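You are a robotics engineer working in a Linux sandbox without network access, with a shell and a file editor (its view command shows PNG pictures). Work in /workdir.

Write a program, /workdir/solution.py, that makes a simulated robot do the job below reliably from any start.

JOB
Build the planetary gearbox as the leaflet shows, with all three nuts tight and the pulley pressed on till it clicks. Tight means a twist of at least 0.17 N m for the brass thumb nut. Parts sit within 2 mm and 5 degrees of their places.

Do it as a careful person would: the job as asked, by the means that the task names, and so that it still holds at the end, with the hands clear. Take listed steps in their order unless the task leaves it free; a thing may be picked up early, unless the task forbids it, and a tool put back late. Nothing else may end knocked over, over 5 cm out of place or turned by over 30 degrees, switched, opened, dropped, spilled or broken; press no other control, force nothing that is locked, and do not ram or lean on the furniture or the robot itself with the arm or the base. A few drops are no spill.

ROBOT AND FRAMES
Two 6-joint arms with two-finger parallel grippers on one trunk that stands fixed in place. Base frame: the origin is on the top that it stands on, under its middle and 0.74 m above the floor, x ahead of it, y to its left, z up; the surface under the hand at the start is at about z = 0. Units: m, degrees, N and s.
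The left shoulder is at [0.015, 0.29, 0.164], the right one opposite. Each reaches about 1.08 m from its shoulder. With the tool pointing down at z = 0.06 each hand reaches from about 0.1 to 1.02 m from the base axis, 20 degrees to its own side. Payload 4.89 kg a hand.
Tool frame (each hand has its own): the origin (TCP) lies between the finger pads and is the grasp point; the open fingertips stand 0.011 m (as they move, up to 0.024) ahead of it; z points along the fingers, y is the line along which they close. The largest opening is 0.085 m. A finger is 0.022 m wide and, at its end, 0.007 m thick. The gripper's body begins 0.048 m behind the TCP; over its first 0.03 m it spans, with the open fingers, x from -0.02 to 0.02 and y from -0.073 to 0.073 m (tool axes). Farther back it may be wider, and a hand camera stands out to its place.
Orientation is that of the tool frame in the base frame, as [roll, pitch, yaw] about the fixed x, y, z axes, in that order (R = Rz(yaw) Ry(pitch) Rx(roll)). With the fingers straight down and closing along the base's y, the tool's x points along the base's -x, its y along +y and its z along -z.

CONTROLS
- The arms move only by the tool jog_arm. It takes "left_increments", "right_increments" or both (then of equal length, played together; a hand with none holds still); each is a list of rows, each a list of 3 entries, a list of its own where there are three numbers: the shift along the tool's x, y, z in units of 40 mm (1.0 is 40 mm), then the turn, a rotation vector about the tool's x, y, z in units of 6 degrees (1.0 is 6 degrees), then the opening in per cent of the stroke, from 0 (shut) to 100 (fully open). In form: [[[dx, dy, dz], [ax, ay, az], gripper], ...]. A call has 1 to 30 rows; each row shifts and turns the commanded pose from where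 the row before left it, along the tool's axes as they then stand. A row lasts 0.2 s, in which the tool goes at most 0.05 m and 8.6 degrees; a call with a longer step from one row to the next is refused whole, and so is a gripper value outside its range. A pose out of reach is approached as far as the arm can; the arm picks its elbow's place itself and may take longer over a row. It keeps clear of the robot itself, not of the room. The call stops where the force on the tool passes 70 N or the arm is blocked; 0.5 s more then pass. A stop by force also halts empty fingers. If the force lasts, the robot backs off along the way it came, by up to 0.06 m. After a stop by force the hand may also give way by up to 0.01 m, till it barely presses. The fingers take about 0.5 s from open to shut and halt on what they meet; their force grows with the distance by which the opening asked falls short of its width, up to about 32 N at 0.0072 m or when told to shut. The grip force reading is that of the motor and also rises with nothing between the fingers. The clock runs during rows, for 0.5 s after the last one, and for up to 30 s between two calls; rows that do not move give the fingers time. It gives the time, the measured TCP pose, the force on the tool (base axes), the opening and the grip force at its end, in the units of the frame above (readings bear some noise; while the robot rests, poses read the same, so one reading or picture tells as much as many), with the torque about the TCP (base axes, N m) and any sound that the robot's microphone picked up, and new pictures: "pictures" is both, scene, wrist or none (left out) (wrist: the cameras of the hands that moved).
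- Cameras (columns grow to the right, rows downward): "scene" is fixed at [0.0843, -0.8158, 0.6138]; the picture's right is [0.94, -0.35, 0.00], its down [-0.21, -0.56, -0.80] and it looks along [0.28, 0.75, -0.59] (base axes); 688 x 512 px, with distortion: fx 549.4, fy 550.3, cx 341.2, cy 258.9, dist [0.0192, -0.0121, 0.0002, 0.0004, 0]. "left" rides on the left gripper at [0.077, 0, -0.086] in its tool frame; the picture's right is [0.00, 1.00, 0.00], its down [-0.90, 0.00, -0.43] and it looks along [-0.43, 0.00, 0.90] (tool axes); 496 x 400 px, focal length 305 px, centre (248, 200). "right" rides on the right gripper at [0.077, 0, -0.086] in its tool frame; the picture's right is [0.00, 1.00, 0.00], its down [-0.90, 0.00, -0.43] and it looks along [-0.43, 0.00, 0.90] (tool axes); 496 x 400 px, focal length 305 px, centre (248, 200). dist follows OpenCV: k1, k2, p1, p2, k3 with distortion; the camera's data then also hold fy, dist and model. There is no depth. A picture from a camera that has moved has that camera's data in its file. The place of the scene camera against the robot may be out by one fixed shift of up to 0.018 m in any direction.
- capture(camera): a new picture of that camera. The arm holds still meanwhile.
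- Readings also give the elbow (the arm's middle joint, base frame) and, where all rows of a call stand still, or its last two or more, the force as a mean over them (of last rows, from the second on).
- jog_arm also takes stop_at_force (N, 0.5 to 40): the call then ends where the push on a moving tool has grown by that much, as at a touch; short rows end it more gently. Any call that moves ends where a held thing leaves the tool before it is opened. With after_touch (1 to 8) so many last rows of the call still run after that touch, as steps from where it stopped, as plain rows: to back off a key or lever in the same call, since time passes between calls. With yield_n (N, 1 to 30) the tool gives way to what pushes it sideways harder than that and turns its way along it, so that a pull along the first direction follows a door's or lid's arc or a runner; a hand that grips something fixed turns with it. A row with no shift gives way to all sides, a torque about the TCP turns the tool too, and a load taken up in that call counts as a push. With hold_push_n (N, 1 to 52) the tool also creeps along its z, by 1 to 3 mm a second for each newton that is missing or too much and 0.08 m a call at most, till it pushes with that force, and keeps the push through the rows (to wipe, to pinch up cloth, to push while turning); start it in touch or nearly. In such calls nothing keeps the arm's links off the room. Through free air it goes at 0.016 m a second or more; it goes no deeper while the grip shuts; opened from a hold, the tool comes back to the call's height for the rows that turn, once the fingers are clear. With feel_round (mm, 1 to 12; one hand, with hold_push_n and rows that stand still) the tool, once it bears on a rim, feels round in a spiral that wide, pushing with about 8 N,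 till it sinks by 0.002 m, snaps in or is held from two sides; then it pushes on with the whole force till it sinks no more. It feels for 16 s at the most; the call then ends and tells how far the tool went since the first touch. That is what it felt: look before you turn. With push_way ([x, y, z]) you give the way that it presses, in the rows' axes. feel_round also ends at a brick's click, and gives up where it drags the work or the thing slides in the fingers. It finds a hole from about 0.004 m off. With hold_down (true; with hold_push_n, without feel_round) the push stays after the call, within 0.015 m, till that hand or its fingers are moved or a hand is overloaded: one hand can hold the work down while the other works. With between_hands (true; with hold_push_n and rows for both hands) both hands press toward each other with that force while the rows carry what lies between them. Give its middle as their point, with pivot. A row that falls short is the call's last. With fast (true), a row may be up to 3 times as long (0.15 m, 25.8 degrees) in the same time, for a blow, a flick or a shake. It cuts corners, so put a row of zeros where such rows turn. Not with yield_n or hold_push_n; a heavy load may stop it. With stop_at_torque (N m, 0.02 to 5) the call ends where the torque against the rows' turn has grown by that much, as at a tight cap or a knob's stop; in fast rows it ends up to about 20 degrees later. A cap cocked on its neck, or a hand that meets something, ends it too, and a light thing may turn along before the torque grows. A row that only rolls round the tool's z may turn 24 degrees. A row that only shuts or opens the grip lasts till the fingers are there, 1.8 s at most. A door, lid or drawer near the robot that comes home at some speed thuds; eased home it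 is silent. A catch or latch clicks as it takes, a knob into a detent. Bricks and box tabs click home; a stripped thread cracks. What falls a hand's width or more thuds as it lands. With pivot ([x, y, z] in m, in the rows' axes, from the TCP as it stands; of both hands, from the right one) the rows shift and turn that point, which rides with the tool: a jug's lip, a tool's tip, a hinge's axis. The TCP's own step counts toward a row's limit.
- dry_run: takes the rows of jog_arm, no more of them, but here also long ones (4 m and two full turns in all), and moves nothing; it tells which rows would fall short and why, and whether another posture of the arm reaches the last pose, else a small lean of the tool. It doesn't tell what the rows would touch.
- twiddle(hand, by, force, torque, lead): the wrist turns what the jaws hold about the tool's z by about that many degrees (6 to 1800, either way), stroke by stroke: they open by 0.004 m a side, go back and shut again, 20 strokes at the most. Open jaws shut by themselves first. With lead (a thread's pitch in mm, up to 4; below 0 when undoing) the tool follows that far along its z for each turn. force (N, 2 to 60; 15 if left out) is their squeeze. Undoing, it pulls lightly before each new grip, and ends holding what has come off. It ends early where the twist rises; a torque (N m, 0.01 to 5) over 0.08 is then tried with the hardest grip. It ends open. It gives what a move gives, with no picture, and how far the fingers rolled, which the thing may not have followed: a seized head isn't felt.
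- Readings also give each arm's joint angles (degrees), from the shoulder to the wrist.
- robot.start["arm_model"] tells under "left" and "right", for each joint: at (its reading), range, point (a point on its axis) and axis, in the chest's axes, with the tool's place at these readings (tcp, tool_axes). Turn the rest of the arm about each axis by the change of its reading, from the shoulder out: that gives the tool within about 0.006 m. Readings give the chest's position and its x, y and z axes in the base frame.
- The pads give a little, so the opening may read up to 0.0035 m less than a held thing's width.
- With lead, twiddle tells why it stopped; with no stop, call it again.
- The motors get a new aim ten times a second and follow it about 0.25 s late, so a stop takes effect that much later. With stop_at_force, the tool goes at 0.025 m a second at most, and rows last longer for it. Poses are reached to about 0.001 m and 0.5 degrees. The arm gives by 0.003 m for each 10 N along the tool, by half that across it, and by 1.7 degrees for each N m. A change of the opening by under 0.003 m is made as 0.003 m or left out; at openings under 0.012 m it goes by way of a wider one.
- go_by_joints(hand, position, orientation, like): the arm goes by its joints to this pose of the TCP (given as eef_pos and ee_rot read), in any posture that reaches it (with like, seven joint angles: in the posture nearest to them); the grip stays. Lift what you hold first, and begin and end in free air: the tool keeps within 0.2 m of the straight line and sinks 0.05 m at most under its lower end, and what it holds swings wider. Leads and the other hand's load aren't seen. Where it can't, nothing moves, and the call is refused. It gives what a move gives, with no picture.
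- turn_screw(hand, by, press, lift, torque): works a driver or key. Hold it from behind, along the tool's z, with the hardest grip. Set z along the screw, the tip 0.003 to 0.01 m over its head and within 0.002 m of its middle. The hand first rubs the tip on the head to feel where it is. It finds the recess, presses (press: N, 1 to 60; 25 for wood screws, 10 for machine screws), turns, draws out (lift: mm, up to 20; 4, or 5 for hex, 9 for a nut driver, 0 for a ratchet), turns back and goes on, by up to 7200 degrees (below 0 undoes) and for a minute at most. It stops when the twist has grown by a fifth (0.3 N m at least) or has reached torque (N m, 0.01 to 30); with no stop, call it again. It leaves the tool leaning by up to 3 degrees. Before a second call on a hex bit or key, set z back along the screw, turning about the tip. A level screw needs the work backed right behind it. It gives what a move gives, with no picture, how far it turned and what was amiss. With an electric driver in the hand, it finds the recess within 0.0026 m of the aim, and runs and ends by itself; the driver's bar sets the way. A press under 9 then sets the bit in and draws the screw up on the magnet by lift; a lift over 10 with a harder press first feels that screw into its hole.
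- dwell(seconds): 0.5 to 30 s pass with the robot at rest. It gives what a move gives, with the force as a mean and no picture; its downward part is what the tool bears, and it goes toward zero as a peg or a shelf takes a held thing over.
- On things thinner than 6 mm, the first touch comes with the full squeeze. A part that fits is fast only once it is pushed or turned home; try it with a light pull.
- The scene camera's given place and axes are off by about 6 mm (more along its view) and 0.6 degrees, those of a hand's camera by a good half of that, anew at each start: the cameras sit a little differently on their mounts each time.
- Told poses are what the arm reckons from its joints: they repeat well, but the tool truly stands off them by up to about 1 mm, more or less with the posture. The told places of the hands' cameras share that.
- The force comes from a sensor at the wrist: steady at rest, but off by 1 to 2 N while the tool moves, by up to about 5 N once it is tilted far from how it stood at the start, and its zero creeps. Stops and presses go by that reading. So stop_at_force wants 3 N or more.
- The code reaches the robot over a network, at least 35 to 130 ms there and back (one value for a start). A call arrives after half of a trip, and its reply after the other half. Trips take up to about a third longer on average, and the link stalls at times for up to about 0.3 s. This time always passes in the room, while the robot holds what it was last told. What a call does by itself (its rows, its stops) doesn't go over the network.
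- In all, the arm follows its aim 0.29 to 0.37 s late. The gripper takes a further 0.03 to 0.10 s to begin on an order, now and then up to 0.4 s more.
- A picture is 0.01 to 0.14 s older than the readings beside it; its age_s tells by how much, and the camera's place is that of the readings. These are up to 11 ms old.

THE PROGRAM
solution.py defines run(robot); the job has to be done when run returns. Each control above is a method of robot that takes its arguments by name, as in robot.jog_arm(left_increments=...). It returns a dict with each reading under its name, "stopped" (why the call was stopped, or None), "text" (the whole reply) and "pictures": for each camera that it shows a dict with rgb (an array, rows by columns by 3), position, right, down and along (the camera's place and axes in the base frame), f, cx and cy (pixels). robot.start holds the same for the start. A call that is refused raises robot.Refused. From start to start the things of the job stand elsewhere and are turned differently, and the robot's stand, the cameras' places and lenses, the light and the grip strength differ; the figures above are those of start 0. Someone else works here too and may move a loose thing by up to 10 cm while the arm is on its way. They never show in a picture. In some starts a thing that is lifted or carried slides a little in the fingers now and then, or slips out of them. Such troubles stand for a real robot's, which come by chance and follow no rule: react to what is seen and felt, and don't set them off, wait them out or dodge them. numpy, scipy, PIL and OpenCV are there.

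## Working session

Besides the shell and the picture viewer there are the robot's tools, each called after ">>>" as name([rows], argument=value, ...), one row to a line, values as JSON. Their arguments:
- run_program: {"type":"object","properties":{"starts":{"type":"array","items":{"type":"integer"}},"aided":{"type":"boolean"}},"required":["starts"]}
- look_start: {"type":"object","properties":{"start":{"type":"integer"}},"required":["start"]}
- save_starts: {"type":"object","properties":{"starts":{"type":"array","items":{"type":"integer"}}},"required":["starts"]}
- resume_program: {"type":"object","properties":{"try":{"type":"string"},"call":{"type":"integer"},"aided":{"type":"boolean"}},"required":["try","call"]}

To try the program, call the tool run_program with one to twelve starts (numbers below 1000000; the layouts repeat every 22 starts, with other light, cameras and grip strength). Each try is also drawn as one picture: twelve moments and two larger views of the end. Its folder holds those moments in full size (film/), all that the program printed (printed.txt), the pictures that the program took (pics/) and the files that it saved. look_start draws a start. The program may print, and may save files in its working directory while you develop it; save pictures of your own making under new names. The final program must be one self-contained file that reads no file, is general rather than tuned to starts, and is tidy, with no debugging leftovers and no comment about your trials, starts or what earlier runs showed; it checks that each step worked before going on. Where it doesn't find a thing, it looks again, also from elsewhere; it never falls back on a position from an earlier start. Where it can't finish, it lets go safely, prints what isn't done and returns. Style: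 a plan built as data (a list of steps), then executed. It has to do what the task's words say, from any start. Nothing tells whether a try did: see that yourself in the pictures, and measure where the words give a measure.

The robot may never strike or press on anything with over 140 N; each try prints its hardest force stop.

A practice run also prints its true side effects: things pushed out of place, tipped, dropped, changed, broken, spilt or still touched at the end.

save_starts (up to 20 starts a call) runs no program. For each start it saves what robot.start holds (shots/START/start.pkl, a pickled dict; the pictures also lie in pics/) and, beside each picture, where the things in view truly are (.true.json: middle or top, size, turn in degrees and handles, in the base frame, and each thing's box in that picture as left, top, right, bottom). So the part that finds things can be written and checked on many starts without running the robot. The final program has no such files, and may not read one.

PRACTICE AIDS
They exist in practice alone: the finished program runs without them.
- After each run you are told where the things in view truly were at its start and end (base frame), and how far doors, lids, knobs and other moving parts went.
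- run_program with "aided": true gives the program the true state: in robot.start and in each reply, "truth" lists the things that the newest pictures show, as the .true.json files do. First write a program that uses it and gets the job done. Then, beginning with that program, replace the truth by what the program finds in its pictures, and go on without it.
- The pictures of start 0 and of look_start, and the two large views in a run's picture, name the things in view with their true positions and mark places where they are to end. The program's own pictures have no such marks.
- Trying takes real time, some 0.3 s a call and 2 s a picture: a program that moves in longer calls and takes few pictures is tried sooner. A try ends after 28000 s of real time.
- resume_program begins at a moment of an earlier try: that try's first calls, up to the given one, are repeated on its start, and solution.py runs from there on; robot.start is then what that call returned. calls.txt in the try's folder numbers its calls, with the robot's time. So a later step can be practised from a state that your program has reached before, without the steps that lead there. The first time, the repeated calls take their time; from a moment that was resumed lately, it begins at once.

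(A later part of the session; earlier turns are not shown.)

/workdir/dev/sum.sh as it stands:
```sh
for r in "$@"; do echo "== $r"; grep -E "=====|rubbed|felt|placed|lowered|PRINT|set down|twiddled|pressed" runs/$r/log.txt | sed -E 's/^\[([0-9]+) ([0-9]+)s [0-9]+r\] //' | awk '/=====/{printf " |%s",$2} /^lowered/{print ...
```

>>> run_program(starts=[707,708,709,711,712,713,716,720,721,725])

```text
start 707: the program ran to its end; ended at 1680 s after 372 calls; force stops 0; side effects: none; picture: runs/031_start707/film.png
truly, at the start (base frame, m): gearbox housing middle [0.319, -0.041, 0.034], turned -176.0 degrees; planet carrier middle [0.253, 0.101, 0.016], turned -139.0 degrees; planet pin middle [0.472, 0.129, 0.015], turned -130.0 degrees; planet gear middle [0.496, 0.275, 0.011], turned 121.0 degrees; planet pin middle [0.473, -0.051, 0.015], turned -4.0 degrees; planet gear middle [0.372, 0.357, 0.011], turned -74.0 degrees; planet pin middle [0.379, 0.292, 0.015], turned -179.0 degrees; planet gear middle [0.211, 0.34, 0.011], turned 13.0 degrees; ring gear middle [0.364, -0.215, 0.007], turned -94.0 degrees; sun gear middle [0.379, 0.06, 0.03], turned -18.0 degrees; small bearing middle [0.112, -0.123, 0.005], turned -20.0 degrees; brass thumb nut middle [0.383, 0.187, 0.007], turned 133.0 degrees; brass thumb nut middle [0.058, -0.263, 0.007], turned -9.0 degrees; brass thumb nut middle [0.435, -0.125, 0.007], turned -55.0 degrees; gearbox leaflet middle [0.615, -0.016, 0.133], turned -89.0 degrees; shaft rest middle [0.31, 0.17, 0.011], turned -90.0 degrees
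truly, at the end (base frame, m): gearbox housing middle [0.316, -0.044, 0.034], turned -177.0 degrees; sun gear middle [0.316, -0.038, 0.06], turned -34.0 degrees; gearbox cover middle [0.321, -0.035, 0.058], turned -57.0 degrees; small bearing middle [0.316, -0.038, 0.071], turned -51.0 degrees; brass thumb nut middle [0.361, -0.008, 0.069], turned 92.0 degrees; brass thumb nut middle [0.319, -0.092, 0.069], turned -43.0 degrees; brass thumb nut middle [0.268, -0.014, 0.069], turned -43.0 degrees; belt pulley middle [0.316, -0.038, 0.085], turned 133.0 degrees
While trying to seat the large bearing: the large bearing slipped out of the fingers.
While trying to seat the small bearing: the small bearing slipped out of the fingers.
While trying to seat the small bearing: the fingers did not get hold of the small bearing.
The gearbox is built.

start 708: the program ran to its end; ended at 1331 s after 362 calls; force stops 0; side effects: none; picture: runs/031_start708/film.png
truly, at the start (base frame, m): gearbox housing middle [0.323, 0.051, 0.034], turned -93.0 degrees; large bearing middle [0.131, 0.072, 0.006], turned -46.0 degrees; planet carrier middle [0.459, 0.032, 0.021], turned 110.0 degrees; planet pin middle [0.137, 0.303, 0.015], turned -50.0 degrees; planet gear middle [0.225, 0.008, 0.011], turned -138.0 degrees; planet pin middle [0.259, 0.336, 0.015], turned 154.0 degrees; planet gear middle [0.379, -0.052, 0.011], turned -52.0 degrees; planet pin middle [0.448, 0.131, 0.015], turned 159.0 degrees; planet gear middle [0.438, 0.194, 0.011], turned 138.0 degrees; ring gear middle [0.355, -0.161, 0.007], turned -105.0 degrees; sun gear middle [0.228, -0.368, 0.03], turned 144.0 degrees; gearbox cover middle [0.399, -0.342, 0.014], turned 85.0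 degrees; small bearing middle [0.149, -0.015, 0.005], turned -142.0 degrees; brass thumb nut middle [0.125, -0.208, 0.007], turned 156.0 degrees; brass thumb nut middle [0.319, -0.053, 0.007], turned -78.0 degrees; brass thumb nut middle [0.138, -0.137, 0.007], turned 27.0 degrees
truly, at the end (base frame, m): gearbox housing middle [0.322, 0.05, 0.034], turned -93.0 degrees; planet carrier middle [0.32, 0.055, 0.022], turned 145.0 degrees; planet pin middle [0.328, 0.025, 0.039], turned -70.0 degrees; planet gear middle [0.328, 0.025, 0.041], turned -155.0 degrees; planet pin middle [0.331, 0.072, 0.039], turned 159.0 degrees; planet gear middle [0.29, 0.052, 0.041], turned -36.0 degrees; planet pin middle [0.289, 0.052, 0.039], turned 134.0 degrees; planet gear middle [0.331, 0.072, 0.041], turned 108.0 degrees; ring gear middle [0.322, 0.05, 0.037], turned -93.0 degrees; gearbox cover middle [0.313, 0.045, 0.058], turned 147.0 degrees; small bearing middle [0.316, 0.05, 0.071], turned -159.0 degrees; brass thumb nut middle [0.37, 0.047, 0.069], turned 126.0 degrees; brass thumb nut middle [0.291, 0.098, 0.069], turned -156.0 degrees; brass thumb nut middle [0.287, 0.004, 0.069], turned 12.0 degrees; belt pulley middle [0.316, 0.05, 0.085], turned 14.0 degrees
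While trying to seat the carrier: the carrier slipped out of the fingers.
While trying to screw the thumb nut: the thumb nut slipped out of the fingers.
The gearbox is built.

start 709: the program ran to its end; ended at 1379 s after 318 calls; force stops 0; side effects: none; picture: runs/031_start709/film.png
truly, at the start (base frame, m): gearbox housing middle [0.328, -0.001, 0.034], turned 96.0 degrees; large bearing middle [0.189, -0.059, 0.006], turned 176.0 degrees; planet carrier middle [0.211, 0.352, 0.021], turned -29.0 degrees; planet pin middle [0.42, -0.036, 0.015], turned 41.0 degrees; planet gear middle [0.379, 0.339, 0.011], turned 134.0 degrees; planet pin middle [0.385, 0.236, 0.015], turned 38.0 degrees; planet gear middle [0.381, 0.191, 0.011], turned -113.0 degrees; planet pin middle [0.438, 0.309, 0.015], turned 173.0 degrees; planet gear middle [0.143, 0.232, 0.011], turned -28.0 degrees; ring gear middle [0.126, 0.123, 0.007], turned -167.0 degrees; sun gear middle [0.055, -0.184, 0.03], turned -110.0 degrees; gearbox cover middle [0.315, -0.323, 0.014], turned -23.0 degrees; small bearing middle [0.399, -0.136, 0.005], turned -179.0 degrees; brass thumb nut middle [0.343, -0.152, 0.007], turned 140.0 degrees; brass thumb nut middle [0.436, 0.074, 0.007], turned 43.0 degrees; brass thumb nut middle [0.343, 0.1, 0.007], turned -34.0 degrees
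truly, at the end (base frame, m): gearbox housing middle [0.327, -0.001, 0.034], turned 95.0 degrees; planet carrier middle [0.329, 0.004, 0.022], turned -142.0 degrees; planet pin middle [0.323, -0.026, 0.039], turned 4.0 degrees; planet gear middle [0.359, 0.003, 0.041], turned 74.0 degrees; planet pin middle [0.359, 0.003, 0.039], turned 15.0 degrees; planet gear middle [0.322, -0.026, 0.041], turned -143.0 degrees; planet pin middle [0.316, 0.02, 0.039], turned 127.0 degrees; planet gear middle [0.317, 0.02, 0.041], turned -24.0 degrees; ring gear middle [0.336, -0.005, 0.037], turned -145.0 degrees; gearbox cover middle [0.335, 0.005, 0.058], turned -25.0 degrees; small bearing middle [0.333, -0.001, 0.071], turned -148.0 degrees; brass thumb nut middle [0.279, -0.006, 0.069], turned 141.0 degrees; brass thumb nut middle [0.364, -0.045, 0.069], turned -54.0 degrees; brass thumb nut middle [0.355, 0.048, 0.069], turned -66.0 degrees; belt pulley middle [0.333, -0.001, 0.085], turned -155.0 degrees
While trying to seat the planet gear: the fingers did not get hold of the planet gear.
The gearbox is built.

start 711: the program ran to its end; ended at 1267 s after 337 calls; force stops 0; side effects: none; picture: runs/031_start711/film.png
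truly, at the start (base frame, m): gearbox housing middle [0.325, -0.011, 0.034], turned 119.0 degrees; large bearing middle [0.111, -0.003, 0.006], turned 125.0 degrees; planet carrier middle [0.169, 0.177, 0.021], turned -12.0 degrees; planet pin middle [0.259, 0.156, 0.015], turned -178.0 degrees; planet gear middle [0.45, 0.041, 0.011], turned 155.0 degrees; planet pin middle [0.233, 0.18, 0.015], turned -60.0 degrees; planet gear middle [0.475, 0.257, 0.011], turned -50.0 degrees; planet pin middle [0.262, 0.324, 0.015], turned -153.0 degrees; planet gear middle [0.118, 0.075, 0.011], turned -151.0 degrees; ring gear middle [0.355, -0.189, 0.007], turned -77.0 degrees; sun gear middle [0.138, -0.08, 0.03], turned 141.0 degrees; gearbox cover middle [0.331, -0.333, 0.014], turned -89.0 degrees; small bearing middle [0.565, -0.327, 0.005], turned -102.0 degrees; brass thumb nut middle [0.43, -0.397, 0.007], turned 166.0 degrees; brass thumb nut middle [0.465, -0.176, 0.007], turned 50.0 degrees; belt pulley middle [0.208, -0.04, 0.008], turned -130.0 degrees
truly, at the end (base frame, m): gearbox housing middle [0.324, -0.012, 0.034], turned 119.0 degrees; planet carrier middle [0.328, -0.016, 0.022], turned -5.0 degrees; planet pin middle [0.353, 0.003, 0.039], turned -148.0 degrees; planet gear middle [0.307, 0.006, 0.041], turned 155.0 degrees; planet pin middle [0.307, 0.006, 0.039], turned -83.0 degrees; planet gear middle [0.327, -0.036, 0.041], turned -85.0 degrees; planet pin middle [0.327, -0.036, 0.039], turned 116.0 degrees; planet gear middle [0.354, 0.002, 0.041], turned -110.0 degrees; ring gear middle [0.329, -0.003, 0.037], turned -1.0 degrees; sun gear middle [0.329, -0.009, 0.06], turned 134.0 degrees; gearbox cover middle [0.329, -0.003, 0.058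], turned -1.0 degrees; small bearing middle [0.329, -0.009, 0.071], turned -53.0 degrees; brass thumb nut middle [0.33, 0.045, 0.069], turned -163.0 degrees; brass thumb nut middle [0.282, -0.035, 0.069], turned -149.0 degrees; brass thumb nut middle [0.375, -0.037, 0.069], turned 50.0 degrees; belt pulley middle [0.329, -0.009, 0.085], turned -150.0 degrees
While trying to screw the thumb nut: the thumb nut slipped out of the fingers.
The gearbox is built.

start 712: the program ran to its end; ended at 1358 s after 356 calls; force stops 0; side effects: none; picture: runs/031_start712/film.png
truly, at the start (base frame, m): gearbox housing middle [0.113, 0.23, 0.034], turned 86.0 degrees; large bearing middle [0.232, 0.016, 0.006], turned -143.0 degrees; planet carrier middle [0.207, 0.103, 0.021], turned 17.0 degrees; planet pin middle [0.482, 0.235, 0.015], turned -107.0 degrees; planet gear middle [0.373, 0.09, 0.011], turned 30.0 degrees; planet pin middle [0.337, 0.289, 0.015], turned 68.0 degrees; planet gear middle [0.373, 0.196, 0.011], turned -70.0 degrees; planet gear middle [0.372, -0.067, 0.011], turned 102.0 degrees; ring gear middle [0.112, -0.106, 0.007], turned -79.0 degrees; sun gear middle [0.465, -0.09, 0.03], turned 8.0 degrees; gearbox cover middle [0.443, -0.403, 0.014], turned -172.0 degrees; small bearing middle [0.237, -0.186, 0.005], turned -111.0 degrees; brass thumb nut middle [0.295, -0.017, 0.007], turned 109.0 degrees; brass thumb nut middle [0.313, -0.182, 0.007], turned 32.0 degrees; brass thumb nut middle [0.312, -0.132, 0.007], turned -63.0 degrees; belt pulley middle [0.461, -0.24, 0.008], turned 164.0 degrees
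truly, at the end (base frame, m): gearbox housing middle [0.197, 0.123, 0.034], turned 99.0 degrees; sun gear middle [0.203, 0.124, 0.06], turned 2.0 degrees; gearbox cover middle [0.206, 0.119, 0.058], turned -141.0 degrees; small bearing middle [0.202, 0.124, 0.071], turned -88.0 degrees; brass thumb nut middle [0.149, 0.116, 0.069], turned 82.0 degrees; brass thumb nut middle [0.222, 0.174, 0.069], turned 52.0 degrees; brass thumb nut middle [0.237, 0.082, 0.069], turned -78.0 degrees; belt pulley middle [0.203, 0.124, 0.085], turned 164.0 degrees
The gearbox is built.

start 713: the program ran to its end; ended at 1444 s after 315 calls; force stops 0; side effects: none; picture: runs/031_start713/film.png
truly, at the start (base frame, m): gearbox housing middle [0.301, -0.033, 0.034], turned -89.0 degrees; large bearing middle [0.209, 0.078, 0.006], turned 39.0 degrees; planet carrier middle [0.399, 0.184, 0.021], turned -170.0 degrees; planet gear middle [0.303, 0.305, 0.011], turned -10.0 degrees; planet gear middle [0.185, -0.048, 0.011], turned -160.0 degrees; planet pin middle [0.438, 0.27, 0.015], turned -176.0 degrees; planet gear middle [0.419, 0.021, 0.011], turned 76.0 degrees; ring gear middle [0.325, -0.164, 0.007], turned -90.0 degrees; sun gear middle [0.245, -0.297, 0.03], turned -30.0 degrees; gearbox cover middle [0.416, -0.414, 0.014], turned -111.0 degrees; small bearing middle [0.12, -0.306, 0.005], turned 95.0 degrees; brass thumb nut middle [0.211, -0.12, 0.007], turned 170.0 degrees; brass thumb nut middle [0.241, -0.196, 0.007], turned 3.0 degrees; brass thumb nut middle [0.298, -0.428, 0.007], turned 90.0 degrees; belt pulley middle [0.453, -0.143, 0.008], turned -8.0 degrees; gearbox leaflet middle [0.606, -0.055, 0.133], turned -90.0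 degrees
truly, at the end (base frame, m): gearbox housing middle [0.301, -0.035, 0.034], turned -90.0 degrees; planet carrier middle [0.298, -0.029, 0.022], turned 149.0 degrees; planet pin middle [0.268, -0.035, 0.039], turned 128.0 degrees; planet gear middle [0.308, -0.059, 0.041], turned -57.0 degrees; planet pin middle [0.308, -0.012, 0.039], turned -178.0 degrees; planet gear middle [0.308, -0.012, 0.041], turned -178.0 degrees; planet pin middle [0.308, -0.059, 0.039], turned 137.0 degrees; planet gear middle [0.268, -0.035, 0.041], turned 86.0 degrees; ring gear middle [0.301, -0.035, 0.037], turned -90.0 degrees; sun gear middle [0.295, -0.035, 0.06], turned -4.0 degrees; gearbox cover middle [0.3, -0.035, 0.058], turned -90.0 degrees; small bearing middle [0.295, -0.035, 0.071], turned 116.0 degrees; brass thumb nut middle [0.268, -0.082, 0.069], turned 134.0 degrees; brass thumb nut middle [0.268, 0.012, 0.069], turned 14.0 degrees; brass thumb nut middle [0.349, -0.035, 0.069], turned 141.0 degrees; belt pulley middle [0.295, -0.035, 0.085], turned 21.0 degrees
The gearbox is built.

start 716: the program ran to its end; ended at 1458 s after 379 calls; force stops 0; side effects: none; picture: runs/031_start716/film.png
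truly, at the start (base frame, m): gearbox housing middle [0.241, 0.016, 0.034], turned -178.0 degrees; large bearing middle [0.22, 0.33, 0.006], turned 10.0 degrees; planet carrier middle [0.227, 0.328, 0.021], turned 74.0 degrees; planet pin middle [0.496, 0.278, 0.015], turned 164.0 degrees; planet gear middle [0.359, 0.062, 0.011], turned 24.0 degrees; planet pin middle [0.197, 0.123, 0.015], turned 110.0 degrees; planet gear middle [0.194, -0.091, 0.011], turned -73.0 degrees; planet pin middle [0.45, 0.276, 0.015], turned 46.0 degrees; planet gear middle [0.208, 0.179, 0.011], turned -40.0 degrees; ring gear middle [0.358, -0.17, 0.007], turned 26.0 degrees; sun gear middle [0.121, -0.067, 0.03], turned 139.0 degrees; gearbox cover middle [0.341, -0.352, 0.014], turned -87.0 degrees; small bearing middle [0.214, -0.335, 0.005], turned -96.0 degrees; brass thumb nut middle [0.226, -0.222, 0.007], turned -169.0 degrees; brass thumb nut middle [0.433, -0.325, 0.007], turned -98.0 degrees; brass thumb nut middle [0.431, 0.023, 0.007], turned -33.0 degrees
truly, at the end (base frame, m): gearbox housing middle [0.24, 0.015, 0.034], turned -179.0 degrees; planet carrier middle [0.246, 0.018, 0.022], turned 63.0 degrees; planet pin middle [0.264, 0.008, 0.039], turned 120.0 degrees; planet gear middle [0.218, 0.007, 0.041], turned 42.0 degrees; planet pin middle [0.217, 0.006, 0.039], turned 159.0 degrees; planet gear middle [0.239, 0.048, 0.041], turned -55.0 degrees; planet pin middle [0.239, 0.048, 0.039], turned -16.0 degrees; planet gear middle [0.264, 0.008, 0.041], turned -55.0 degrees; ring gear middle [0.235, 0.024, 0.037], turned 61.0 degrees; sun gear middle [0.24, 0.021, 0.06], turned 96.0 degrees; gearbox cover middle [0.244, 0.024, 0.058], turned -59.0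 degrees; brass thumb nut middle [0.192, 0.047, 0.069], turned -151.0 degrees; brass thumb nut middle [0.286, 0.049, 0.069], turned 168.0 degrees; belt pulley middle [0.24, 0.021, 0.085], turned -124.0 degrees
While trying to seat the small bearing: the small bearing slipped out of the fingers.
The gearbox is built.

start 720: the program ran to its end; ended at 1399 s after 337 calls; force stops 0; side effects: none; picture: runs/031_start720/film.png
truly, at the start (base frame, m): gearbox housing middle [0.398, 0.041, 0.034], turned 8.0 degrees; large bearing middle [0.159, 0.187, 0.006], turned 45.0 degrees; planet carrier middle [0.279, 0.022, 0.021], turned 12.0 degrees; planet pin middle [0.22, 0.091, 0.015], turned -124.0 degrees; planet gear middle [0.415, 0.231, 0.011], turned 93.0 degrees; planet pin middle [0.4, 0.352, 0.015], turned 123.0 degrees; planet gear middle [0.171, 0.279, 0.011], turned -15.0 degrees; planet pin middle [0.217, 0.237, 0.015], turned 93.0 degrees; planet gear middle [0.245, 0.287, 0.011], turned 169.0 degrees; ring gear middle [0.285, -0.119, 0.007], turned -111.0 degrees; sun gear middle [0.245, 0.158, 0.03], turned -44.0 degrees; gearbox cover middle [0.315, -0.352, 0.014], turned 157.0 degrees; small bearing middle [0.375, -0.234, 0.005], turned -33.0 degrees; brass thumb nut middle [0.116, 0.048, 0.007], turned 177.0 degrees; brass thumb nut middle [0.057, -0.078, 0.007], turned -5.0 degrees; brass thumb nut middle [0.576, -0.198, 0.007], turned 170.0 degrees
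truly, at the end (base frame, m): gearbox housing middle [0.397, 0.041, 0.034], turned 8.0 degrees; planet carrier middle [0.399, 0.029, 0.022], turned 7.0 degrees; planet pin middle [0.419, 0.052, 0.039], turned -72.0 degrees; planet gear middle [0.419, 0.052, 0.041], turned 61.0 degrees; planet pin middle [0.373, 0.046, 0.039], turned 69.0 degrees; planet gear middle [0.372, 0.046, 0.041], turned -106.0 degrees; planet pin middle [0.401, 0.009, 0.039], turned 30.0 degrees; planet gear middle [0.401, 0.009, 0.041], turned 157.0 degrees; ring gear middle [0.403, 0.033, 0.037], turned -112.0 degrees; sun gear middle [0.398, 0.036, 0.06], turned -52.0 degrees; gearbox cover middle [0.403, 0.033, 0.058], turned -112.0 degrees; brass thumb nut middle [0.448, 0.015, 0.069], turned 110.0 degrees; brass thumb nut middle [0.39, 0.089, 0.069], turned -59.0 degrees; brass thumb nut middle [0.355, 0.002, 0.069], turned 168.0 degrees; belt pulley middle [0.398, 0.036, 0.085], turned 17.0 degrees
The gearbox is built.

start 721: the program ran to its end; ended at 1440 s after 313 calls; force stops 0; side effects: none; picture: runs/031_start721/film.png
truly, at the start (base frame, m): gearbox housing middle [0.259, 0.051, 0.034], turned -91.0 degrees; large bearing middle [0.13, -0.045, 0.006], turned -62.0 degrees; planet pin middle [0.175, 0.078, 0.015], turned 137.0 degrees; planet gear middle [0.162, 0.132, 0.011], turned -30.0 degrees; planet pin middle [0.507, 0.397, 0.015], turned -118.0 degrees; planet gear middle [0.421, 0.339, 0.011], turned -94.0 degrees; planet pin middle [0.376, -0.038, 0.015], turned 116.0 degrees; planet gear middle [0.416, 0.235, 0.011], turned 66.0 degrees; ring gear middle [0.387, -0.129, 0.007], turned -172.0 degrees; sun gear middle [0.208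, -0.123, 0.03], turned 77.0 degrees; gearbox cover middle [0.475, -0.289, 0.014], turned 137.0 degrees; small bearing middle [0.178, -0.237, 0.005], turned 142.0 degrees; brass thumb nut middle [0.436, 0.123, 0.007], turned -42.0 degrees; brass thumb nut middle [0.366, 0.056, 0.007], turned -95.0 degrees; brass thumb nut middle [0.211, -0.049, 0.007], turned 3.0 degrees; belt pulley middle [0.421, -0.024, 0.008], turned 150.0 degrees
truly, at the end (base frame, m): gearbox housing middle [0.258, 0.049, 0.034], turned -91.0 degrees; planet carrier middle [0.256, 0.044, 0.022], turned 31.0 degrees; planet pin middle [0.226, 0.049, 0.039], turned 138.0 degrees; planet gear middle [0.226, 0.049, 0.041], turned -40.0 degrees; planet pin middle [0.266, 0.073, 0.039], turned 145.0 degrees; planet gear middle [0.266, 0.073, 0.041], turned -137.0 degrees; planet pin middle [0.267, 0.026, 0.039], turned 106.0 degrees; planet gear middle [0.267, 0.026, 0.041], turned 30.0 degrees; ring gear middle [0.25, 0.044, 0.037], turned 149.0 degrees; sun gear middle [0.252, 0.05, 0.06], turned 99.0 degrees; gearbox cover middle [0.249, 0.044, 0.058], turned 149.0 degrees; small bearing middle [0.252, 0.049, 0.071], turned 179.0 degrees; brass thumb nut middle [0.306, 0.048, 0.069], turned -64.0 degrees; brass thumb nut middle [0.224, 0.003, 0.069], turned -109.0 degrees; brass thumb nut middle [0.226, 0.096, 0.069], turned -9.0 degrees; belt pulley middle [0.252, 0.05, 0.085], turned 177.0 degrees
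While trying to screw the thumb nut: the fingers did not get hold of the thumb nut.
The gearbox is built.

start 725: the program ran to its end; ended at 1454 s after 375 calls; force stops 0; side effects: none; picture: runs/031_start725/film.png
truly, at the start (base frame, m): gearbox housing middle [0.279, 0.147, 0.034], turned -97.0 degrees; large bearing middle [0.124, 0.202, 0.006], turned 44.0 degrees; planet carrier middle [0.383, 0.401, 0.021], turned 99.0 degrees; planet pin middle [0.374, 0.098, 0.015], turned -99.0 degrees; planet gear middle [0.539, 0.379, 0.011], turned 66.0 degrees; planet pin middle [0.192, 0.154, 0.015], turned 2.0 degrees; planet gear middle [0.344, 0.255, 0.011], turned -143.0 degrees; planet pin middle [0.389, 0.279, 0.015], turned 4.0 degrees; planet gear middle [0.17, 0.374, 0.011], turned -134.0 degrees; ring gear middle [0.129, 0.045, 0.007], turned 81.0 degrees; sun gear middle [0.304, 0.009, 0.03], turned -92.0 degrees; gearbox cover middle [0.111, -0.236, 0.014], turned 32.0 degrees; small bearing middle [0.281, -0.15, 0.005], turned 71.0 degrees; brass thumb nut middle [0.056, -0.109, 0.007], turned -8.0 degrees; brass thumb nut middle [0.4, -0.011, 0.007], turned 18.0 degrees; brass thumb nut middle [0.393, -0.107, 0.007], turned 101.0 degrees
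truly, at the end (base frame, m): gearbox housing middle [0.278, 0.147, 0.034], turned -99.0 degrees; ring gear middle [0.269, 0.143, 0.037], turned 141.0 degrees; sun gear middle [0.272, 0.148, 0.06], turned -77.0 degrees; gearbox cover middle [0.271, 0.153, 0.058], turned 21.0 degrees; brass thumb nut middle [0.326, 0.139, 0.069], turned -82.0 degrees; brass thumb nut middle [0.253, 0.198, 0.069], turned 11.0 degrees; brass thumb nut middle [0.239, 0.106, 0.069], turned 25.0 degrees; belt pulley middle [0.272, 0.148, 0.085], turned -70.0 degrees; dial gauge middle [0.325, 0.886, 0.065], turned -90.0 degrees; gauge rest middle [0.325, 0.91, 0.027], turned -90.0 degrees; shaft rest middle [0.26, 0.32, 0.011], turned -90.0 degrees
While trying to screw the thumb nut: the thumb nut slipped out of the fingers.
While trying to seat the small bearing: the small bearing slipped out of the fingers.
The gearbox is built.
```

```bash
cd /workdir; sh dev/sum.sh $(ls runs | grep ^031) | sed -E 's/While trying to (seat|screw) the [a-z ]+: //g' | cut -c1-900
```

```text
== 031_start707
 |0 |1 |2 |3 relay [the large bearing sl] L-0.4 P0.85 |4 L0.5 P0.81 |5 L0.8 P0.68 |6 L0.9 P0.35 P0.79 |7 L1.0 P0.51 |8 L-24.3 R L-0.8 R L0.3 P0.75 |9 relay L-0.1 P0.56 |10 L0.2 P0.62 |11 L-0.3 P0.59 |12 L-0.1 P0.56 |13 relay L0.5 P0.75 |14 relay L-0.5 T-2.2 T1.4 T1.2 P0.79 |15 L-0.7 T-2.5 T-0.0 T3.1 T2.6 T4.1 T-0.5 P0.82 |16 L-0.3 T-1.6 T1.1 T1.5 P0.73 |17 L-11.6 R L-8.1 R L-7.8 R L-7.7 FEEL [the small bearing sl] [the fingers did not ] L0.0 P0.78 |18 L0.2 P0.77 |19 F20 [The gearbox is built.]
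== 031_start708
 |0 |1 |2 |3 L-0.2 P0.9 |4 [the carrier slipped out of] L-17.1 R L-0.3 P0.68 |5 relay relay L0.5 P0.41 P0.74 |6 L1.1 P0.48 |7 L0.7 P0.58 |8 L-0.1 P0.7 |9 L0.0 P0.61 |10 L-11.0 R L-0.1 P0.63 |11 L-0.2 P0.53 |12 relay L0.3 P0.55 |13 L0.8 P0.72 |14 relay L0.1 T-1.6 T0.7 T0.4 P0.75 |15 L-0.2 T-3.3 T1.0 T0.1 P0.8 |16 [the thumb nut slipped o] L-0.2 T-2.9 T0.5 T0.6 P0.78 |17 L0.0 P0.79 |18 L-9.1 R L0.2 P0.78 |19 F20 [The gearbox is built.]
== 031_start709
 |0 |1 |2 |3 L0.0 P0.9 |4 relay L0.2 P0.76 |5 L1.1 P0.59 |6 L1.0 P0.65 |7 L1.1 P0.76 |8 L-0.7 P0.67 |9 relay [the fingers did not ge] L0.2 P0.63 |10 L-10.5 R L0.2 P0.6 |11 L0.0 P0.69 |12 relay L-11.6 R L0.1 P0.52 |13 L0.1 P0.66 |14 L-0.2 T-4.3 T-1.9 T-0.8 P0.8 |15 L-0.8 T-4.4 T-0.5 T1.4 P0.67 |16 L0.0 T-2.0 T0.7 T1.3 T1.7 P0.73 |17 L0.3 P0.73 |18 L0.2 P0.73 |19 F20 [The gearbox is built.]
== 031_start711
 |0 |1 |2 |3 L-4.5 R L-3.5 FEEL L0.7 P0.93 |4 L0.1 P0.76 |5 relay L1.2 P0.81 |6 L0.8 P0.81 |7 L-4.0 R L1.5 P0.61 |8 L0.1 P0.76 |9 L0.3 P0.68 |10 L0.1 P0.66 |11 L-11.4 R L0.2 P0.56 |12 L-0.0 P0.58 |13 L-21.6 R L0.5 P0.74 |14 relay [the thumb nut slipped o] L-0.0 T-3.9 T-0.4 T0.6 P0.81 |15 L-0.0 T-3.0 T0.5 T1.5 P0.84 |16 L-0.2 T-3.0 T-0.9 T-0.7 P0.82 |17 L-0.1 P0.84 |18 L-8.8 R L-0.0 P0.87 |19 F20 [The gearbox is built.]
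== 031_start712
 |0 |1 relay relay |2 |3 L-0.1 P0.91 |4 L0.1 P0.81 |5 L0.8 P0.66 |6 L1.0 P0.73 |7 L1.1 P0.82 |8 relay L-28.3 R L-13.6 R L-0.6 P0.67 |9 L-0.1 P0.67 |10 L-0.0 P0.6 |11 L0.1 P0.62 |12 L0.2 P0.53 |13 relay L0.4 P0.69 |14 L-0.4 T-2.2 T0.7 T0.8 P0.8 |15 L-0.6 T-2.0 T1.4 T0.7 P0.76 |16 L-0.1 T-4.0 T-1.2 T0.1 P0.82 |17 relay L0.1 P0.77 |18 relay L0.2 P0.8 |19 F20 [The gearbox is built.]
== 031_start713
 |0 |1 |2 |3 L0.1 P0.9 |4 L0.1 P0.76 |5 L1.5 P0.5 |6 L1.2 P0.35 P0.75 |7 L0.9 P0.64 |8 L-0.1 P0.74 |9 L0.3 P0.57 |10 L-0.2 P0.61 |11 L-0.1 P0.58 |12 relay L0.2 P0.54 |13 L0.2 P0.67 |14 L-0.2 T-3.7 T0.0 T1.5 P0.75 |15 L-0.5 T-2.8 T-0.0 T2.0 P0.79 |16 relay L-0.0 T-2.8 T0.0 T2.0 T1.2 P0.79 |17 relay L0.3 P0.8 |18 L0.1 P0.8 |19 F20 [The gearbox is built.]
== 031_start716
 |0 |1 |2 |3 relay relay L-4.0 R L0.0 P0.9 |4 L-0.0 P0.75 |5 L1.0 P0.67 |6 L0.9 P0.46 |7 L0.7 P0.61 |8 L-36.1 R L0.2 P0.8 |9 L0.4 P0.7 |10 L-0.1 P0.7 |11 L0.3 P0.67 |12 L-14.1 R L-2.0 R L-1.9 R L-1.9 FEEL L-1.8 L-1.6 R L-1.5 R L-1.5 P0.64 |13 L-24.7 R L-24.5 R L-24.5 FEEL L-24.1 L-24.0 R L-23.7 R L-11.4 R L0.1 P0.77 |14 L0.0 T-3.4 T0.3 T1.2 P0.85 |15 L-0.3 T-2.6 T1.0 T0.8 P0.78 |16 L-0.3 T-4.6 T-1.3 T0.0 P0.84 |17 relay [the small bearing sl] L-3.9 R L-0.0 P0.85 |18 L0.3 P0.85 |19 F20 [The gearbox is built.]
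== 031_start720
 |0 |1 |2 |3 relay L0.5 P0.85 |4 L0.3 P0.78 |5 L1.1 P0.68 |6 L0.7 P0.77 |7 relay L0.9 P0.75 |8 L0.4 P0.72 |9 relay relay L-11.3 R L0.2 P0.69 |10 L0.3 P0.73 |11 L0.4 P0.63 |12 L0.1 P0.63 |13 L0.4 P0.76 |14 relay L-0.3 T-3.8 T-0.6 T1.5 P0.8 |15 L-0.0 T-2.4 T1.3 T2.0 P0.83 |16 L-0.5 T-2.9 T-0.8 T-0.3 P0.78 |17 L-4.4 R L0.1 P0.83 |18 L0.3 P0.83 |19 F20 [The gearbox is built.]
== 031_start721
 |0 |1 |2 |3 L-3.8 R L-2.4 FEEL L0.3 P0.9 |4 L0.3 P0.78 |5 L1.4 P0.57 |6 L0.6 P0.43 |7 L-3.8 R L1.7 P0.53 |8 L-36.5 R L0.3 P0.74 |9 L0.0 P0.62 |10 L0.2 P0.68 |11 L0.1 P0.65 |12 L-11.5 R L-0.2 P0.61 |13 L-22.4 R L0.9 P0.73 |14 L-0.1 T-2.7 T0.5 T1.9 P0.75 |15 L-0.4 T-2.3 T0.6 T1.3 P0.8 |16 [the fingers did not get] L-0.4 T-2.4 T0.8 T1.2 T1.6 T0.1 P0.78 |17 relay L0.2 P0.82 |18 L-8.6 R L0.4 P0.82 |19 F20 F32 [The gearbox is built.]
== 031_start725
 |0 |1 |2 |3 relay L-3.8 R L-2.1 R L-1.8 FEEL L1.2 P0.86 |4 L0.1 P0.74 |5 L0.9 P0.62 |6 L1.0 P0.39 P0.72 |7 L0.4 P0.61 |8 relay L-0.8 R L0.5 P0.7 |9 L-0.2 P0.56 |10 relay L0.1 P0.59 |11 L-0.0 P0.71 |12 L0.2 P0.57 |13 relay L-0.2 P0.67 |14 L-0.4 T-3.3 T-1.0 T0.3 P0.73 |15 L-0.8 T-2.7 T1.6 T0.8 P0.84 |16 [the thumb nut slipped o] L-0.3 T-3.0 T0.3 T0.4 P0.75 |17 [the small bearing sl] L0.1 P0.79 |18 L0.1 P0.81 |19 F20 [The gearbox is built.]
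```

View /workdir/runs/031_start712/film.png

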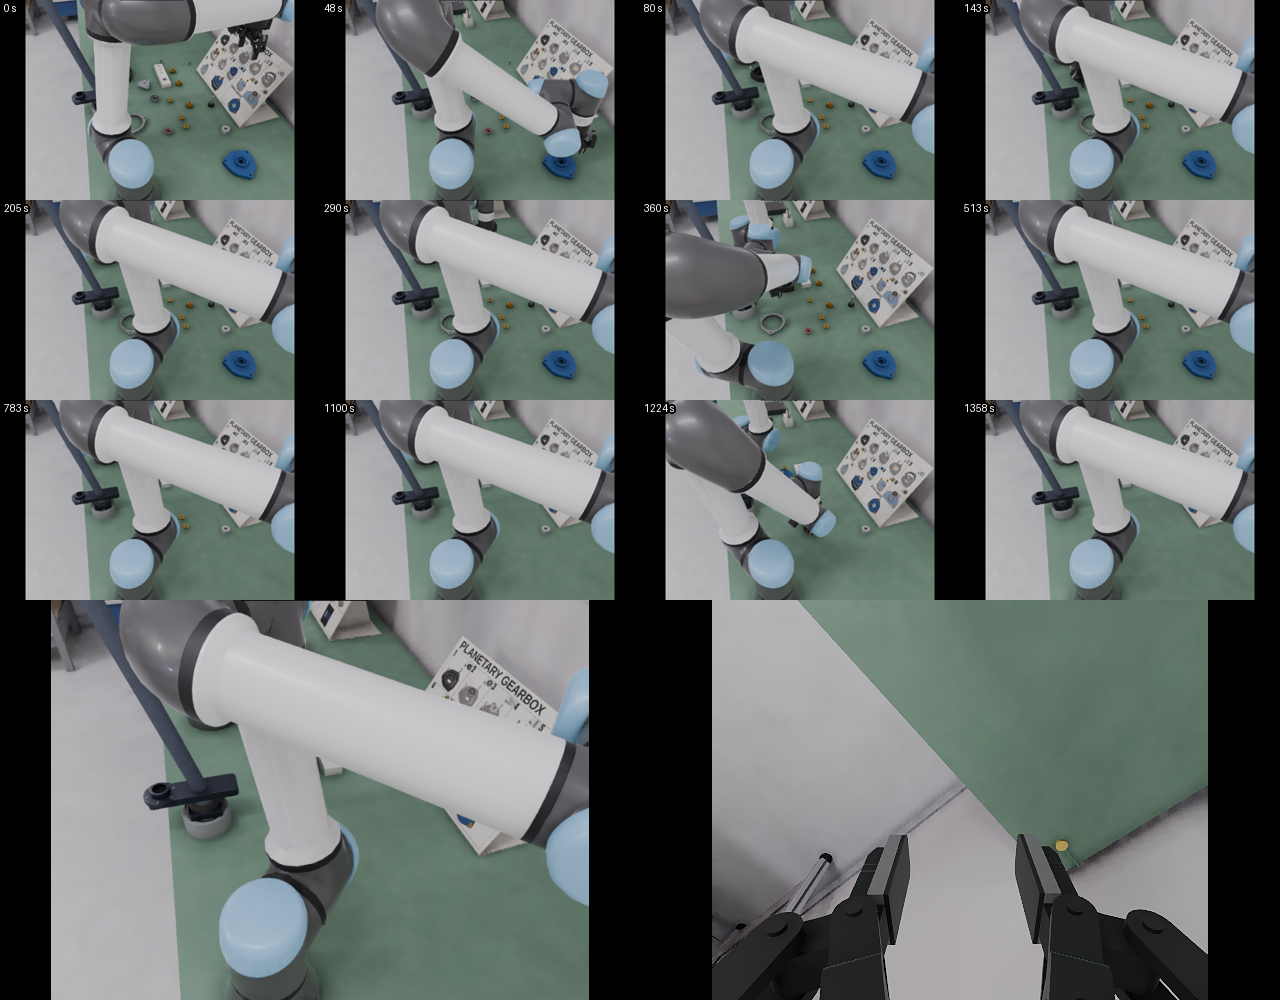

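```bash
cd /workdir; awk '/===== 12/,/===== 14/' runs/031_start716/log.txt | cut -c1-220; echo; awk '/===== 15/,/===== 16/' runs/031_start707/log.txt | grep twiddled | cut -c1-420;  awk '/===== 17/,/===== 18/' runs/031_start707/log.txt | cut -c1-250
```

```text
[193 546s 74r] ===== 12 sun gear
[193 546s 74r] sun phases [ 78.  69. -14.]
[193 546s 74r] sun phases [ 78.  69. -14.]
[196 559s 74r] found [('sun gear', '(120.92 -66.24 0.00 | r0.0 p0.0 y-11.8)', np.float64(0.59))]
[197 559s 75r] hold right (120.94 -66.32 51.70 | r0.0 p0.0 y-72.2) 12 14 direct part (120.94 -66.32 0.00 | r0.0 p0.0 y-12.2)
[200 565s 75r] grip 11.9 39.6 err (-0.13 -0.32 0.60 | r0.0 p-0.1 y-0.2) None
[200 565s 75r] sun phases [ 78.  69. -14.]
[200 565s 75r] sun phases [ 78.  69. -14.]
[201 569s 75r] held (0.22 0.00 51.10 | r-0.1 p0.1 y-59.8) best (1.13 0.11 51.10 | r-0.1 p0.1 y-61.8) other (-0.33 -0.18 53.36 | r0.2 p0.6 y-61.4) [0.55 0.58] 0.03
[201 569s 75r] gearbox by ring gear (0.04 -0.25 0.00 | r0.0 p0.0 y0.2) 0.79
[201 569s 76r] carrier (-0.31 0.12 1.00 | r0.0 p0.0 y0.4)
[201 569s 76r] sun phases [ 82.  74. -16.]
[205 576s 76r] lowered (-0.14 -0.14 -14.10 | r0.0 p-0.2 y0.2) [-0.4 -0.3  1.8]
[206 580s 76r] rubbed 0.7 (0.41 -0.46 -7.19 | r-0.4 p-0.1 y0.2) [-1.  -0.2  0.6]
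[207 581s 76r] lowered (-0.13 -0.37 -2.00 | r-0.1 p0.2 y-0.0) [ 0.2 -1.2  1.7]
[208 584s 76r] rubbed 0.7 (-0.11 0.20 -0.11 | r0.3 p0.1 y-0.1) [-1.  -2.   6.1]
[209 586s 76r] lowered (-0.08 -0.28 -1.90 | r0.0 p-0.1 y0.1) [ 0.  -0.9  1.8]
[210 589s 76r] rubbed 1.4 (-0.05 0.28 -0.00 | r-0.0 p0.0 y0.3) [-0.3 -1.5  8.4]
[211 590s 76r] lowered (-0.40 -0.45 -1.90 | r-0.1 p0.1 y-0.1) [ 0.1 -0.3  1.4]
[212 599s 76r]    said ['the right tool went since the first touch: [0.0019, -0.0024, 0.0001]', 'stopped in row 3 (right hand): it sank and bears again, or is held from two sides; the commanded pose is now the measured o
[212 599s 76r] felt (1.12 -3.16 -1.90 | r-1.3 p-0.5 y-0.1) ['the right tool went since the first touch: [0.0019, -0.0024, 0.0001]', 'stopped in row 3 (right hand): it sank and bears again, or is held from two sides; the 
[213 600s 76r] lowered (0.99 -2.76 -1.80 | r-1.2 p-0.5 y-0.2) [-0.6 -0.2  1.1]
[214 602s 76r] sun phases [ 82.  74. -16.]
[214 602s 76r] sun phases [ 82.  74. -16.]
[215 605s 77r] held (1.13 0.11 51.10 | r-0.1 p0.1 y-61.8) best (0.91 0.08 51.10 | r-0.1 p0.1 y-63.4) other (-0.85 0.28 53.89 | r-0.1 p0.1 y-63.6) [0.45 0.49] 0.04
[215 605s 77r] gearbox by ring gear (0.24 -0.86 0.00 | r0.0 p0.0 y-0.3) 0.8
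[215 605s 77r] carrier (-0.10 -0.22 1.00 | r0.0 p0.0 y1.8)
[215 605s 78r] sun phases [ 72. 103.  53.]
[219 614s 78r] lowered (0.15 0.32 -1.60 | r0.0 p0.0 y-0.3) [ 0.5 -0.6  1.7]
[220 617s 78r] rubbed 0.7 (0.28 0.24 -0.10 | r0.1 p-0.2 y0.1) [ 0.8 -0.3  6.1]
[221 619s 78r] lowered (0.02 0.06 -1.50 | r0.1 p0.0 y-0.4) [-0.5 -0.2  1.6]
[222 622s 78r] rubbed 0.5 (-0.16 0.12 -0.00 | r0.3 p0.0 y0.1) [ 0.8 -2.2 11.3]
[223 623s 78r] lowered (0.06 0.14 -1.50 | r0.1 p-0.2 y-0.4) [ 0.2 -0.7  1.4]
[226 629s 78r] gearbox by ring gear (0.01 0.14 0.00 | r0.0 p0.0 y0.0) 0.81
[226 629s 79r] carrier (0.16 -0.09 1.00 | r0.0 p0.0 y1.4)
[227 636s 79r] gearbox by ring gear (0.10 0.04 0.00 | r0.0 p0.0 y0.1) 0.78
[227 636s 80r] carrier (0.19 -0.06 1.00 | r0.0 p0.0 y1.3)
[227 636s 80r] placed (-0.43 0.27 0.02 | r0.0 p0.3 y-0.4) 0.64 None
[227 636s 80r] ===== 13 cover
[229 641s 80r] found [('cover', '(335.29 -352.92 0.00 | r0.0 p0.0 y33.1)', np.float64(0.78)), ('thumb nut', '(432.56 -325.35 0.00 | r0.0 p0.0 y-0.1)', np.float64(0.85))]
[230 641s 80r] hold right (335.29 -352.92 42.01 | r0.0 p0.0 y168.1) 42 14 direct part (335.29 -352.92 0.00 | r0.0 p0.0 y33.1)
[233 648s 80r] grip 42.2 39.6 err (0.31 -0.87 0.21 | r-0.1 p0.1 y-0.1) None
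[235 656s 81r] held (-0.39 0.00 41.80 | r-0.1 p0.0 y135.1) best (-1.38 -0.10 42.30 | r-0.7 p-0.1 y135.3) other (-1.41 -0.11 42.36 | r-0.7 p-0.1 y135.4) [0.75 0.75] 0.0
[235 656s 81r] gearbox by ring gear (-0.01 0.01 0.00 | r0.0 p0.0 y0.1) 0.79
[235 656s 81r] carrier (0.22 -0.13 1.00 | r0.0 p0.0 y1.1)
[239 665s 82r] lowered (-0.66 1.07 -24.69 | r0.4 p-0.0 y0.3) [ 0.1 -0.4 -1.7]
[240 669s 82r] rubbed 0.7 (-0.47 -0.20 -0.20 | r0.0 p-0.1 y-0.0) [ 0.2 -0.4  3.7]
[241 670s 82r] lowered (-0.16 0.49 -24.49 | r0.3 p-0.1 y0.3) [-0.4 -0.4 -1.8]
[242 673s 82r] rubbed 1.4 (1.82 -1.38 -0.20 | r-0.1 p-0.3 y0.4) [ 2.4 -1.4  6.8]
[243 674s 82r] lowered (-1.62 0.46 -24.50 | r0.3 p-0.3 y-0.1) [ 1.3 -0.5 -1.2]
[244 687s 82r]    said ['the right tool went since the first touch: [-0.0087, 0.003, -0.0002]']
[244 687s 82r] felt (6.21 5.92 -24.09 | r-0.1 p0.3 y1.2) ['the right tool went since the first touch: [-0.0087, 0.003, -0.0002]']
[245 688s 82r] lowered (5.99 5.95 -24.09 | r-0.0 p0.4 y1.2) [ 1.3 -0.7 -1.5]
[247 694s 82r] held (-1.38 -0.10 42.30 | r-0.7 p-0.1 y135.3) best (-1.81 -0.37 42.39 | r-1.6 p0.2 y137.2) other (-1.98 -0.26 42.57 | r-1.6 p0.5 y137.1) [0.56 0.57] 0.01
[247 694s 82r] gearbox by ring gear (0.19 0.30 0.00 | r0.0 p0.0 y-0.3) 0.79
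[247 694s 82r] carrier (0.02 0.13 1.00 | r0.0 p0.0 y1.4)
[249 701s 83r] lowered (1.14 -0.04 -23.96 | r0.3 p0.0 y0.0) [-0.7 -0.4 -2.5]
[250 705s 83r] rubbed 0.7 (0.32 0.18 -0.40 | r-0.1 p-0.0 y0.6) [-0.3 -0.2  3.9]
[251 706s 83r] lowered (1.23 0.30 -23.66 | r0.4 p-0.2 y-0.6) [ 0.4 -0.6 -0.9]
[252 709s 83r] rubbed 1.4 (0.84 0.02 -9.09 | r0.2 p-0.5 y-0.1) [ 3.2  1.6 -0.1]
[253 710s 83r] lowered (0.48 0.23 -11.37 | r-0.3 p-0.5 y-0.5) [ 2.6  1.3 -2.8]
[254 714s 83r] rubbed 0.7 (-0.52 0.49 -9.90 | r-0.1 p0.5 y-0.2) [ 0.3 -0.4 -1.4]
[255 715s 83r] lowered (0.76 0.32 0.14 | r0.1 p-0.2 y-0.3) [ 0.6 -0.1 -1.6]
[258 720s 83r] gearbox by cover (-0.12 0.57 0.00 | r0.0 p0.0 y-0.1) 0.77
[259 726s 83r] gearbox by cover (-0.18 -0.19 0.00 | r0.0 p0.0 y-0.2) 0.75
[259 726s 83r] placed (0.18 0.23 -0.16 | r0.3 p0.0 y0.1) 0.77 None
[259 726s 83r] ===== 14 thumb nut

[273 932s 88r] twiddled (0.58 -0.02 -2.50 | r0.6 p-0.3 y150.0) ['fingers rolled: 1050.0', 'strokes: 7'] [-0.06  0.05  0.01]
[275 992s 88r] twiddled (0.66 0.41 -0.00 | r0.5 p0.3 y149.8) ['fingers rolled: 900.0', 'strokes: 6'] [-0.07  0.    0.03]
[277 1064s 88r] twiddled (1.43 1.07 3.09 | r0.0 p-0.5 y-63.8) ['fingers rolled: 477.0', 'strokes: 8'] [0.01 0.06 0.01]
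[279 1130s 89r] twiddled (1.86 0.27 2.60 | r0.0 p0.5 y155.5) ['fingers rolled: 940.0', 'strokes: 7'] [ 0.04 -0.01  0.03]
[281 1202s 89r] twiddled (1.40 -0.28 4.10 | r-0.0 p-0.6 y32.4) ['fingers rolled: 776.0', 'strokes: 7'] [ 0.    0.08 -0.01]
[283 1215s 89r] twiddled (1.21 -0.91 -0.50 | r0.1 p-0.5 y36.3) ['fingers rolled: 0.0', 'strokes: 2', 'stopped: the twist at the wrist rose to the torque asked for'] [-0.02  0.11  0.01]
[307 1442s 91r] ===== 17 small bearing
[310 1454s 91r] found [('small bearing', '(112.36 -122.43 0.00 | r0.0 p0.0 y2.2)', np.float64(0.75)), ('pulley', '(179.58 -34.48 -0.00 | r0.0 p0.0 y-2.3)', np.float64(0.78))]
[311 1454s 92r] hold right (112.36 -122.43 29.70 | r0.0 p0.0 y-118.1) 32 14 direct part (112.36 -122.43 0.00 | r0.0 p0.0 y1.9)
[314 1461s 92r] grip 31.6 25.1 err (-0.90 -0.14 0.20 | r-0.2 p-0.2 y-0.1) None
[315 1466s 92r] held (1.00 -0.00 29.50 | r-0.3 p0.1 y-119.9) best (2.69 0.49 29.49 | r-0.3 p0.1 y-119.9) other (-0.49 0.12 33.60 | r1.1 p0.5 y-119.9) [0.66 0.74] 0.08
[315 1466s 92r] gearbox by cover (0.78 -0.09 0.00 | r0.0 p0.0 y-0.2) 0.73
[317 1471s 92r] lowered (0.60 -0.28 -11.60 | r-0.4 p0.2 y-0.0) [ 0.1 -0.2 -1.1]
[318 1475s 92r] rubbed 0.7 (-0.04 0.73 -3.51 | r0.0 p-0.1 y0.0) [-1.6 -0.8  4.6]
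[319 1476s 92r] lowered (0.20 0.15 -8.10 | r-0.4 p0.2 y-0.1) [-0.1  0.   0. ]
[320 1479s 92r] rubbed 0.7 (0.03 -0.11 -0.21 | r0.0 p-0.1 y-0.1) [-1.9 -1.   7.5]
[321 1480s 92r] lowered (0.48 0.09 -7.80 | r-0.3 p0.2 y-0.1) [0.2 0.3 0.2]
[322 1484s 92r] rubbed 1.4 (0.02 0.05 -0.10 | r0.1 p-0.0 y-0.1) [-2.4 -2.4  9.8]
[323 1485s 92r] lowered (0.70 0.12 -7.70 | r-0.4 p0.2 y-0.0) [ 0.  -0.2  0. ]
[324 1492s 92r]    said ['the right tool went since the first touch: [-0.0012, -0.0019, -0.0021]', 'stopped in row 3 (right hand): the held thing left the tool; the commanded pose is now the measured one']
[324 1492s 92r] felt (2.80 -0.92 -5.51 | r-1.1 p0.0 y-0.0) ['the right tool went since the first touch: [-0.0012, -0.0019, -0.0021]', 'stopped in row 3 (right hand): the held thing left the tool; the commanded pose is now the measured one']
[325 1494s 92r] SLIP small bearing (314.47 -38.15 71.41 | r0.6 p0.8 y-27.2) gearbox [-2. -2. 42.] ["stopped in row 3 (right hand): the force on the tool changed by as much as was asked; the commanded pose now lies on the row's line, as far along as t
[328 1499s 93r] found [('pulley', '(179.46 -35.12 0.00 | r0.0 p0.0 y0.9)', np.float64(0.81))]
[328 1499s 93r]   lies None
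[328 1499s 93r] PRINT While trying to seat the small bearing: the small bearing slipped out of the fingers.
[331 1516s 93r] gearbox by cover (-0.34 0.54 0.00 | r0.0 p0.0 y1.5) 0.65
[332 1520s 93r] gearbox by cover (-0.45 -0.05 -0.00 | r0.0 p0.0 y-0.6) 0.67
[333 1526s 94r] gearbox by cover (-0.37 -0.21 0.00 | r0.0 p0.0 y-1.4) 0.62
[333 1526s 94r] stray votes 0.58 [316. -37.  57.]
[333 1526s 117r] stray (315.74 -38.82 66.29 | r19.3 p-0.5 y-179.5) [315.8 -37.2  71. ] 19 0.65
[333 1526s 117r]   truly None
[334 1526s 117r] hold left (315.92 -29.02 94.33 | r14.3 p13.1 y137.2) 32 14 direct part (315.74 -38.82 66.29 | r19.3 p-0.5 y-179.5)
[337 1562s 117r] grip 22.0 25.8 err (-1.99 2.03 -6.26 | r-0.9 p-0.2 y-0.2) None
[340 1568s 117r] found [('pulley', '(179.39 -34.22 0.00 | r0.0 p0.0 y0.6)', np.float64(0.73))]
[340 1568s 117r] PRINT While trying to seat the small bearing: the fingers did not get hold of the small bearing.
[342 1578s 117r] gearbox by cover (0.16 -0.03 0.00 | r0.0 p0.0 y1.4) 0.64
[343 1582s 118r] gearbox by cover (-0.69 -0.28 0.00 | r0.0 p0.0 y-0.7) 0.66
[344 1588s 118r] gearbox by cover (-0.12 0.02 0.00 | r0.0 p0.0 y-1.3) 0.66
[344 1588s 118r] stray votes 0.58 [316. -38.  63.]
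[344 1588s 141r] stray (315.56 -37.83 65.47 | r-0.5 p0.1 y-165.5) [315.6 -37.9  70.5] 1 0.76
[344 1588s 141r]   truly None
[345 1588s 141r] hold left (315.87 -38.01 95.70 | r0.0 p0.0 y134.5) 32 14 direct part (315.87 -38.01 66.00 | r0.0 p0.0 y-165.5)
[348 1620s 141r] grip 32.0 25.4 err (-0.23 -0.18 -0.50 | r-0.2 p0.0 y-0.0) None
[349 1622s 141r] lowered (0.00 -0.00 0.00 | r0.0 p0.0 y0.0) [0.3 0.2 2. ]
[352 1627s 141r] gearbox by cover (-0.06 0.25 0.00 | r0.0 p0.0 y0.6) 0.64
[353 1633s 142r] gearbox by cover (0.47 -0.40 0.00 | r0.0 p0.0 y0.1) 0.63
[353 1633s 142r] placed (0.82 -0.03 -0.00 | r0.0 p0.1 y0.0) 0.78 None
[353 1633s 142r] ===== 18 pulley
```

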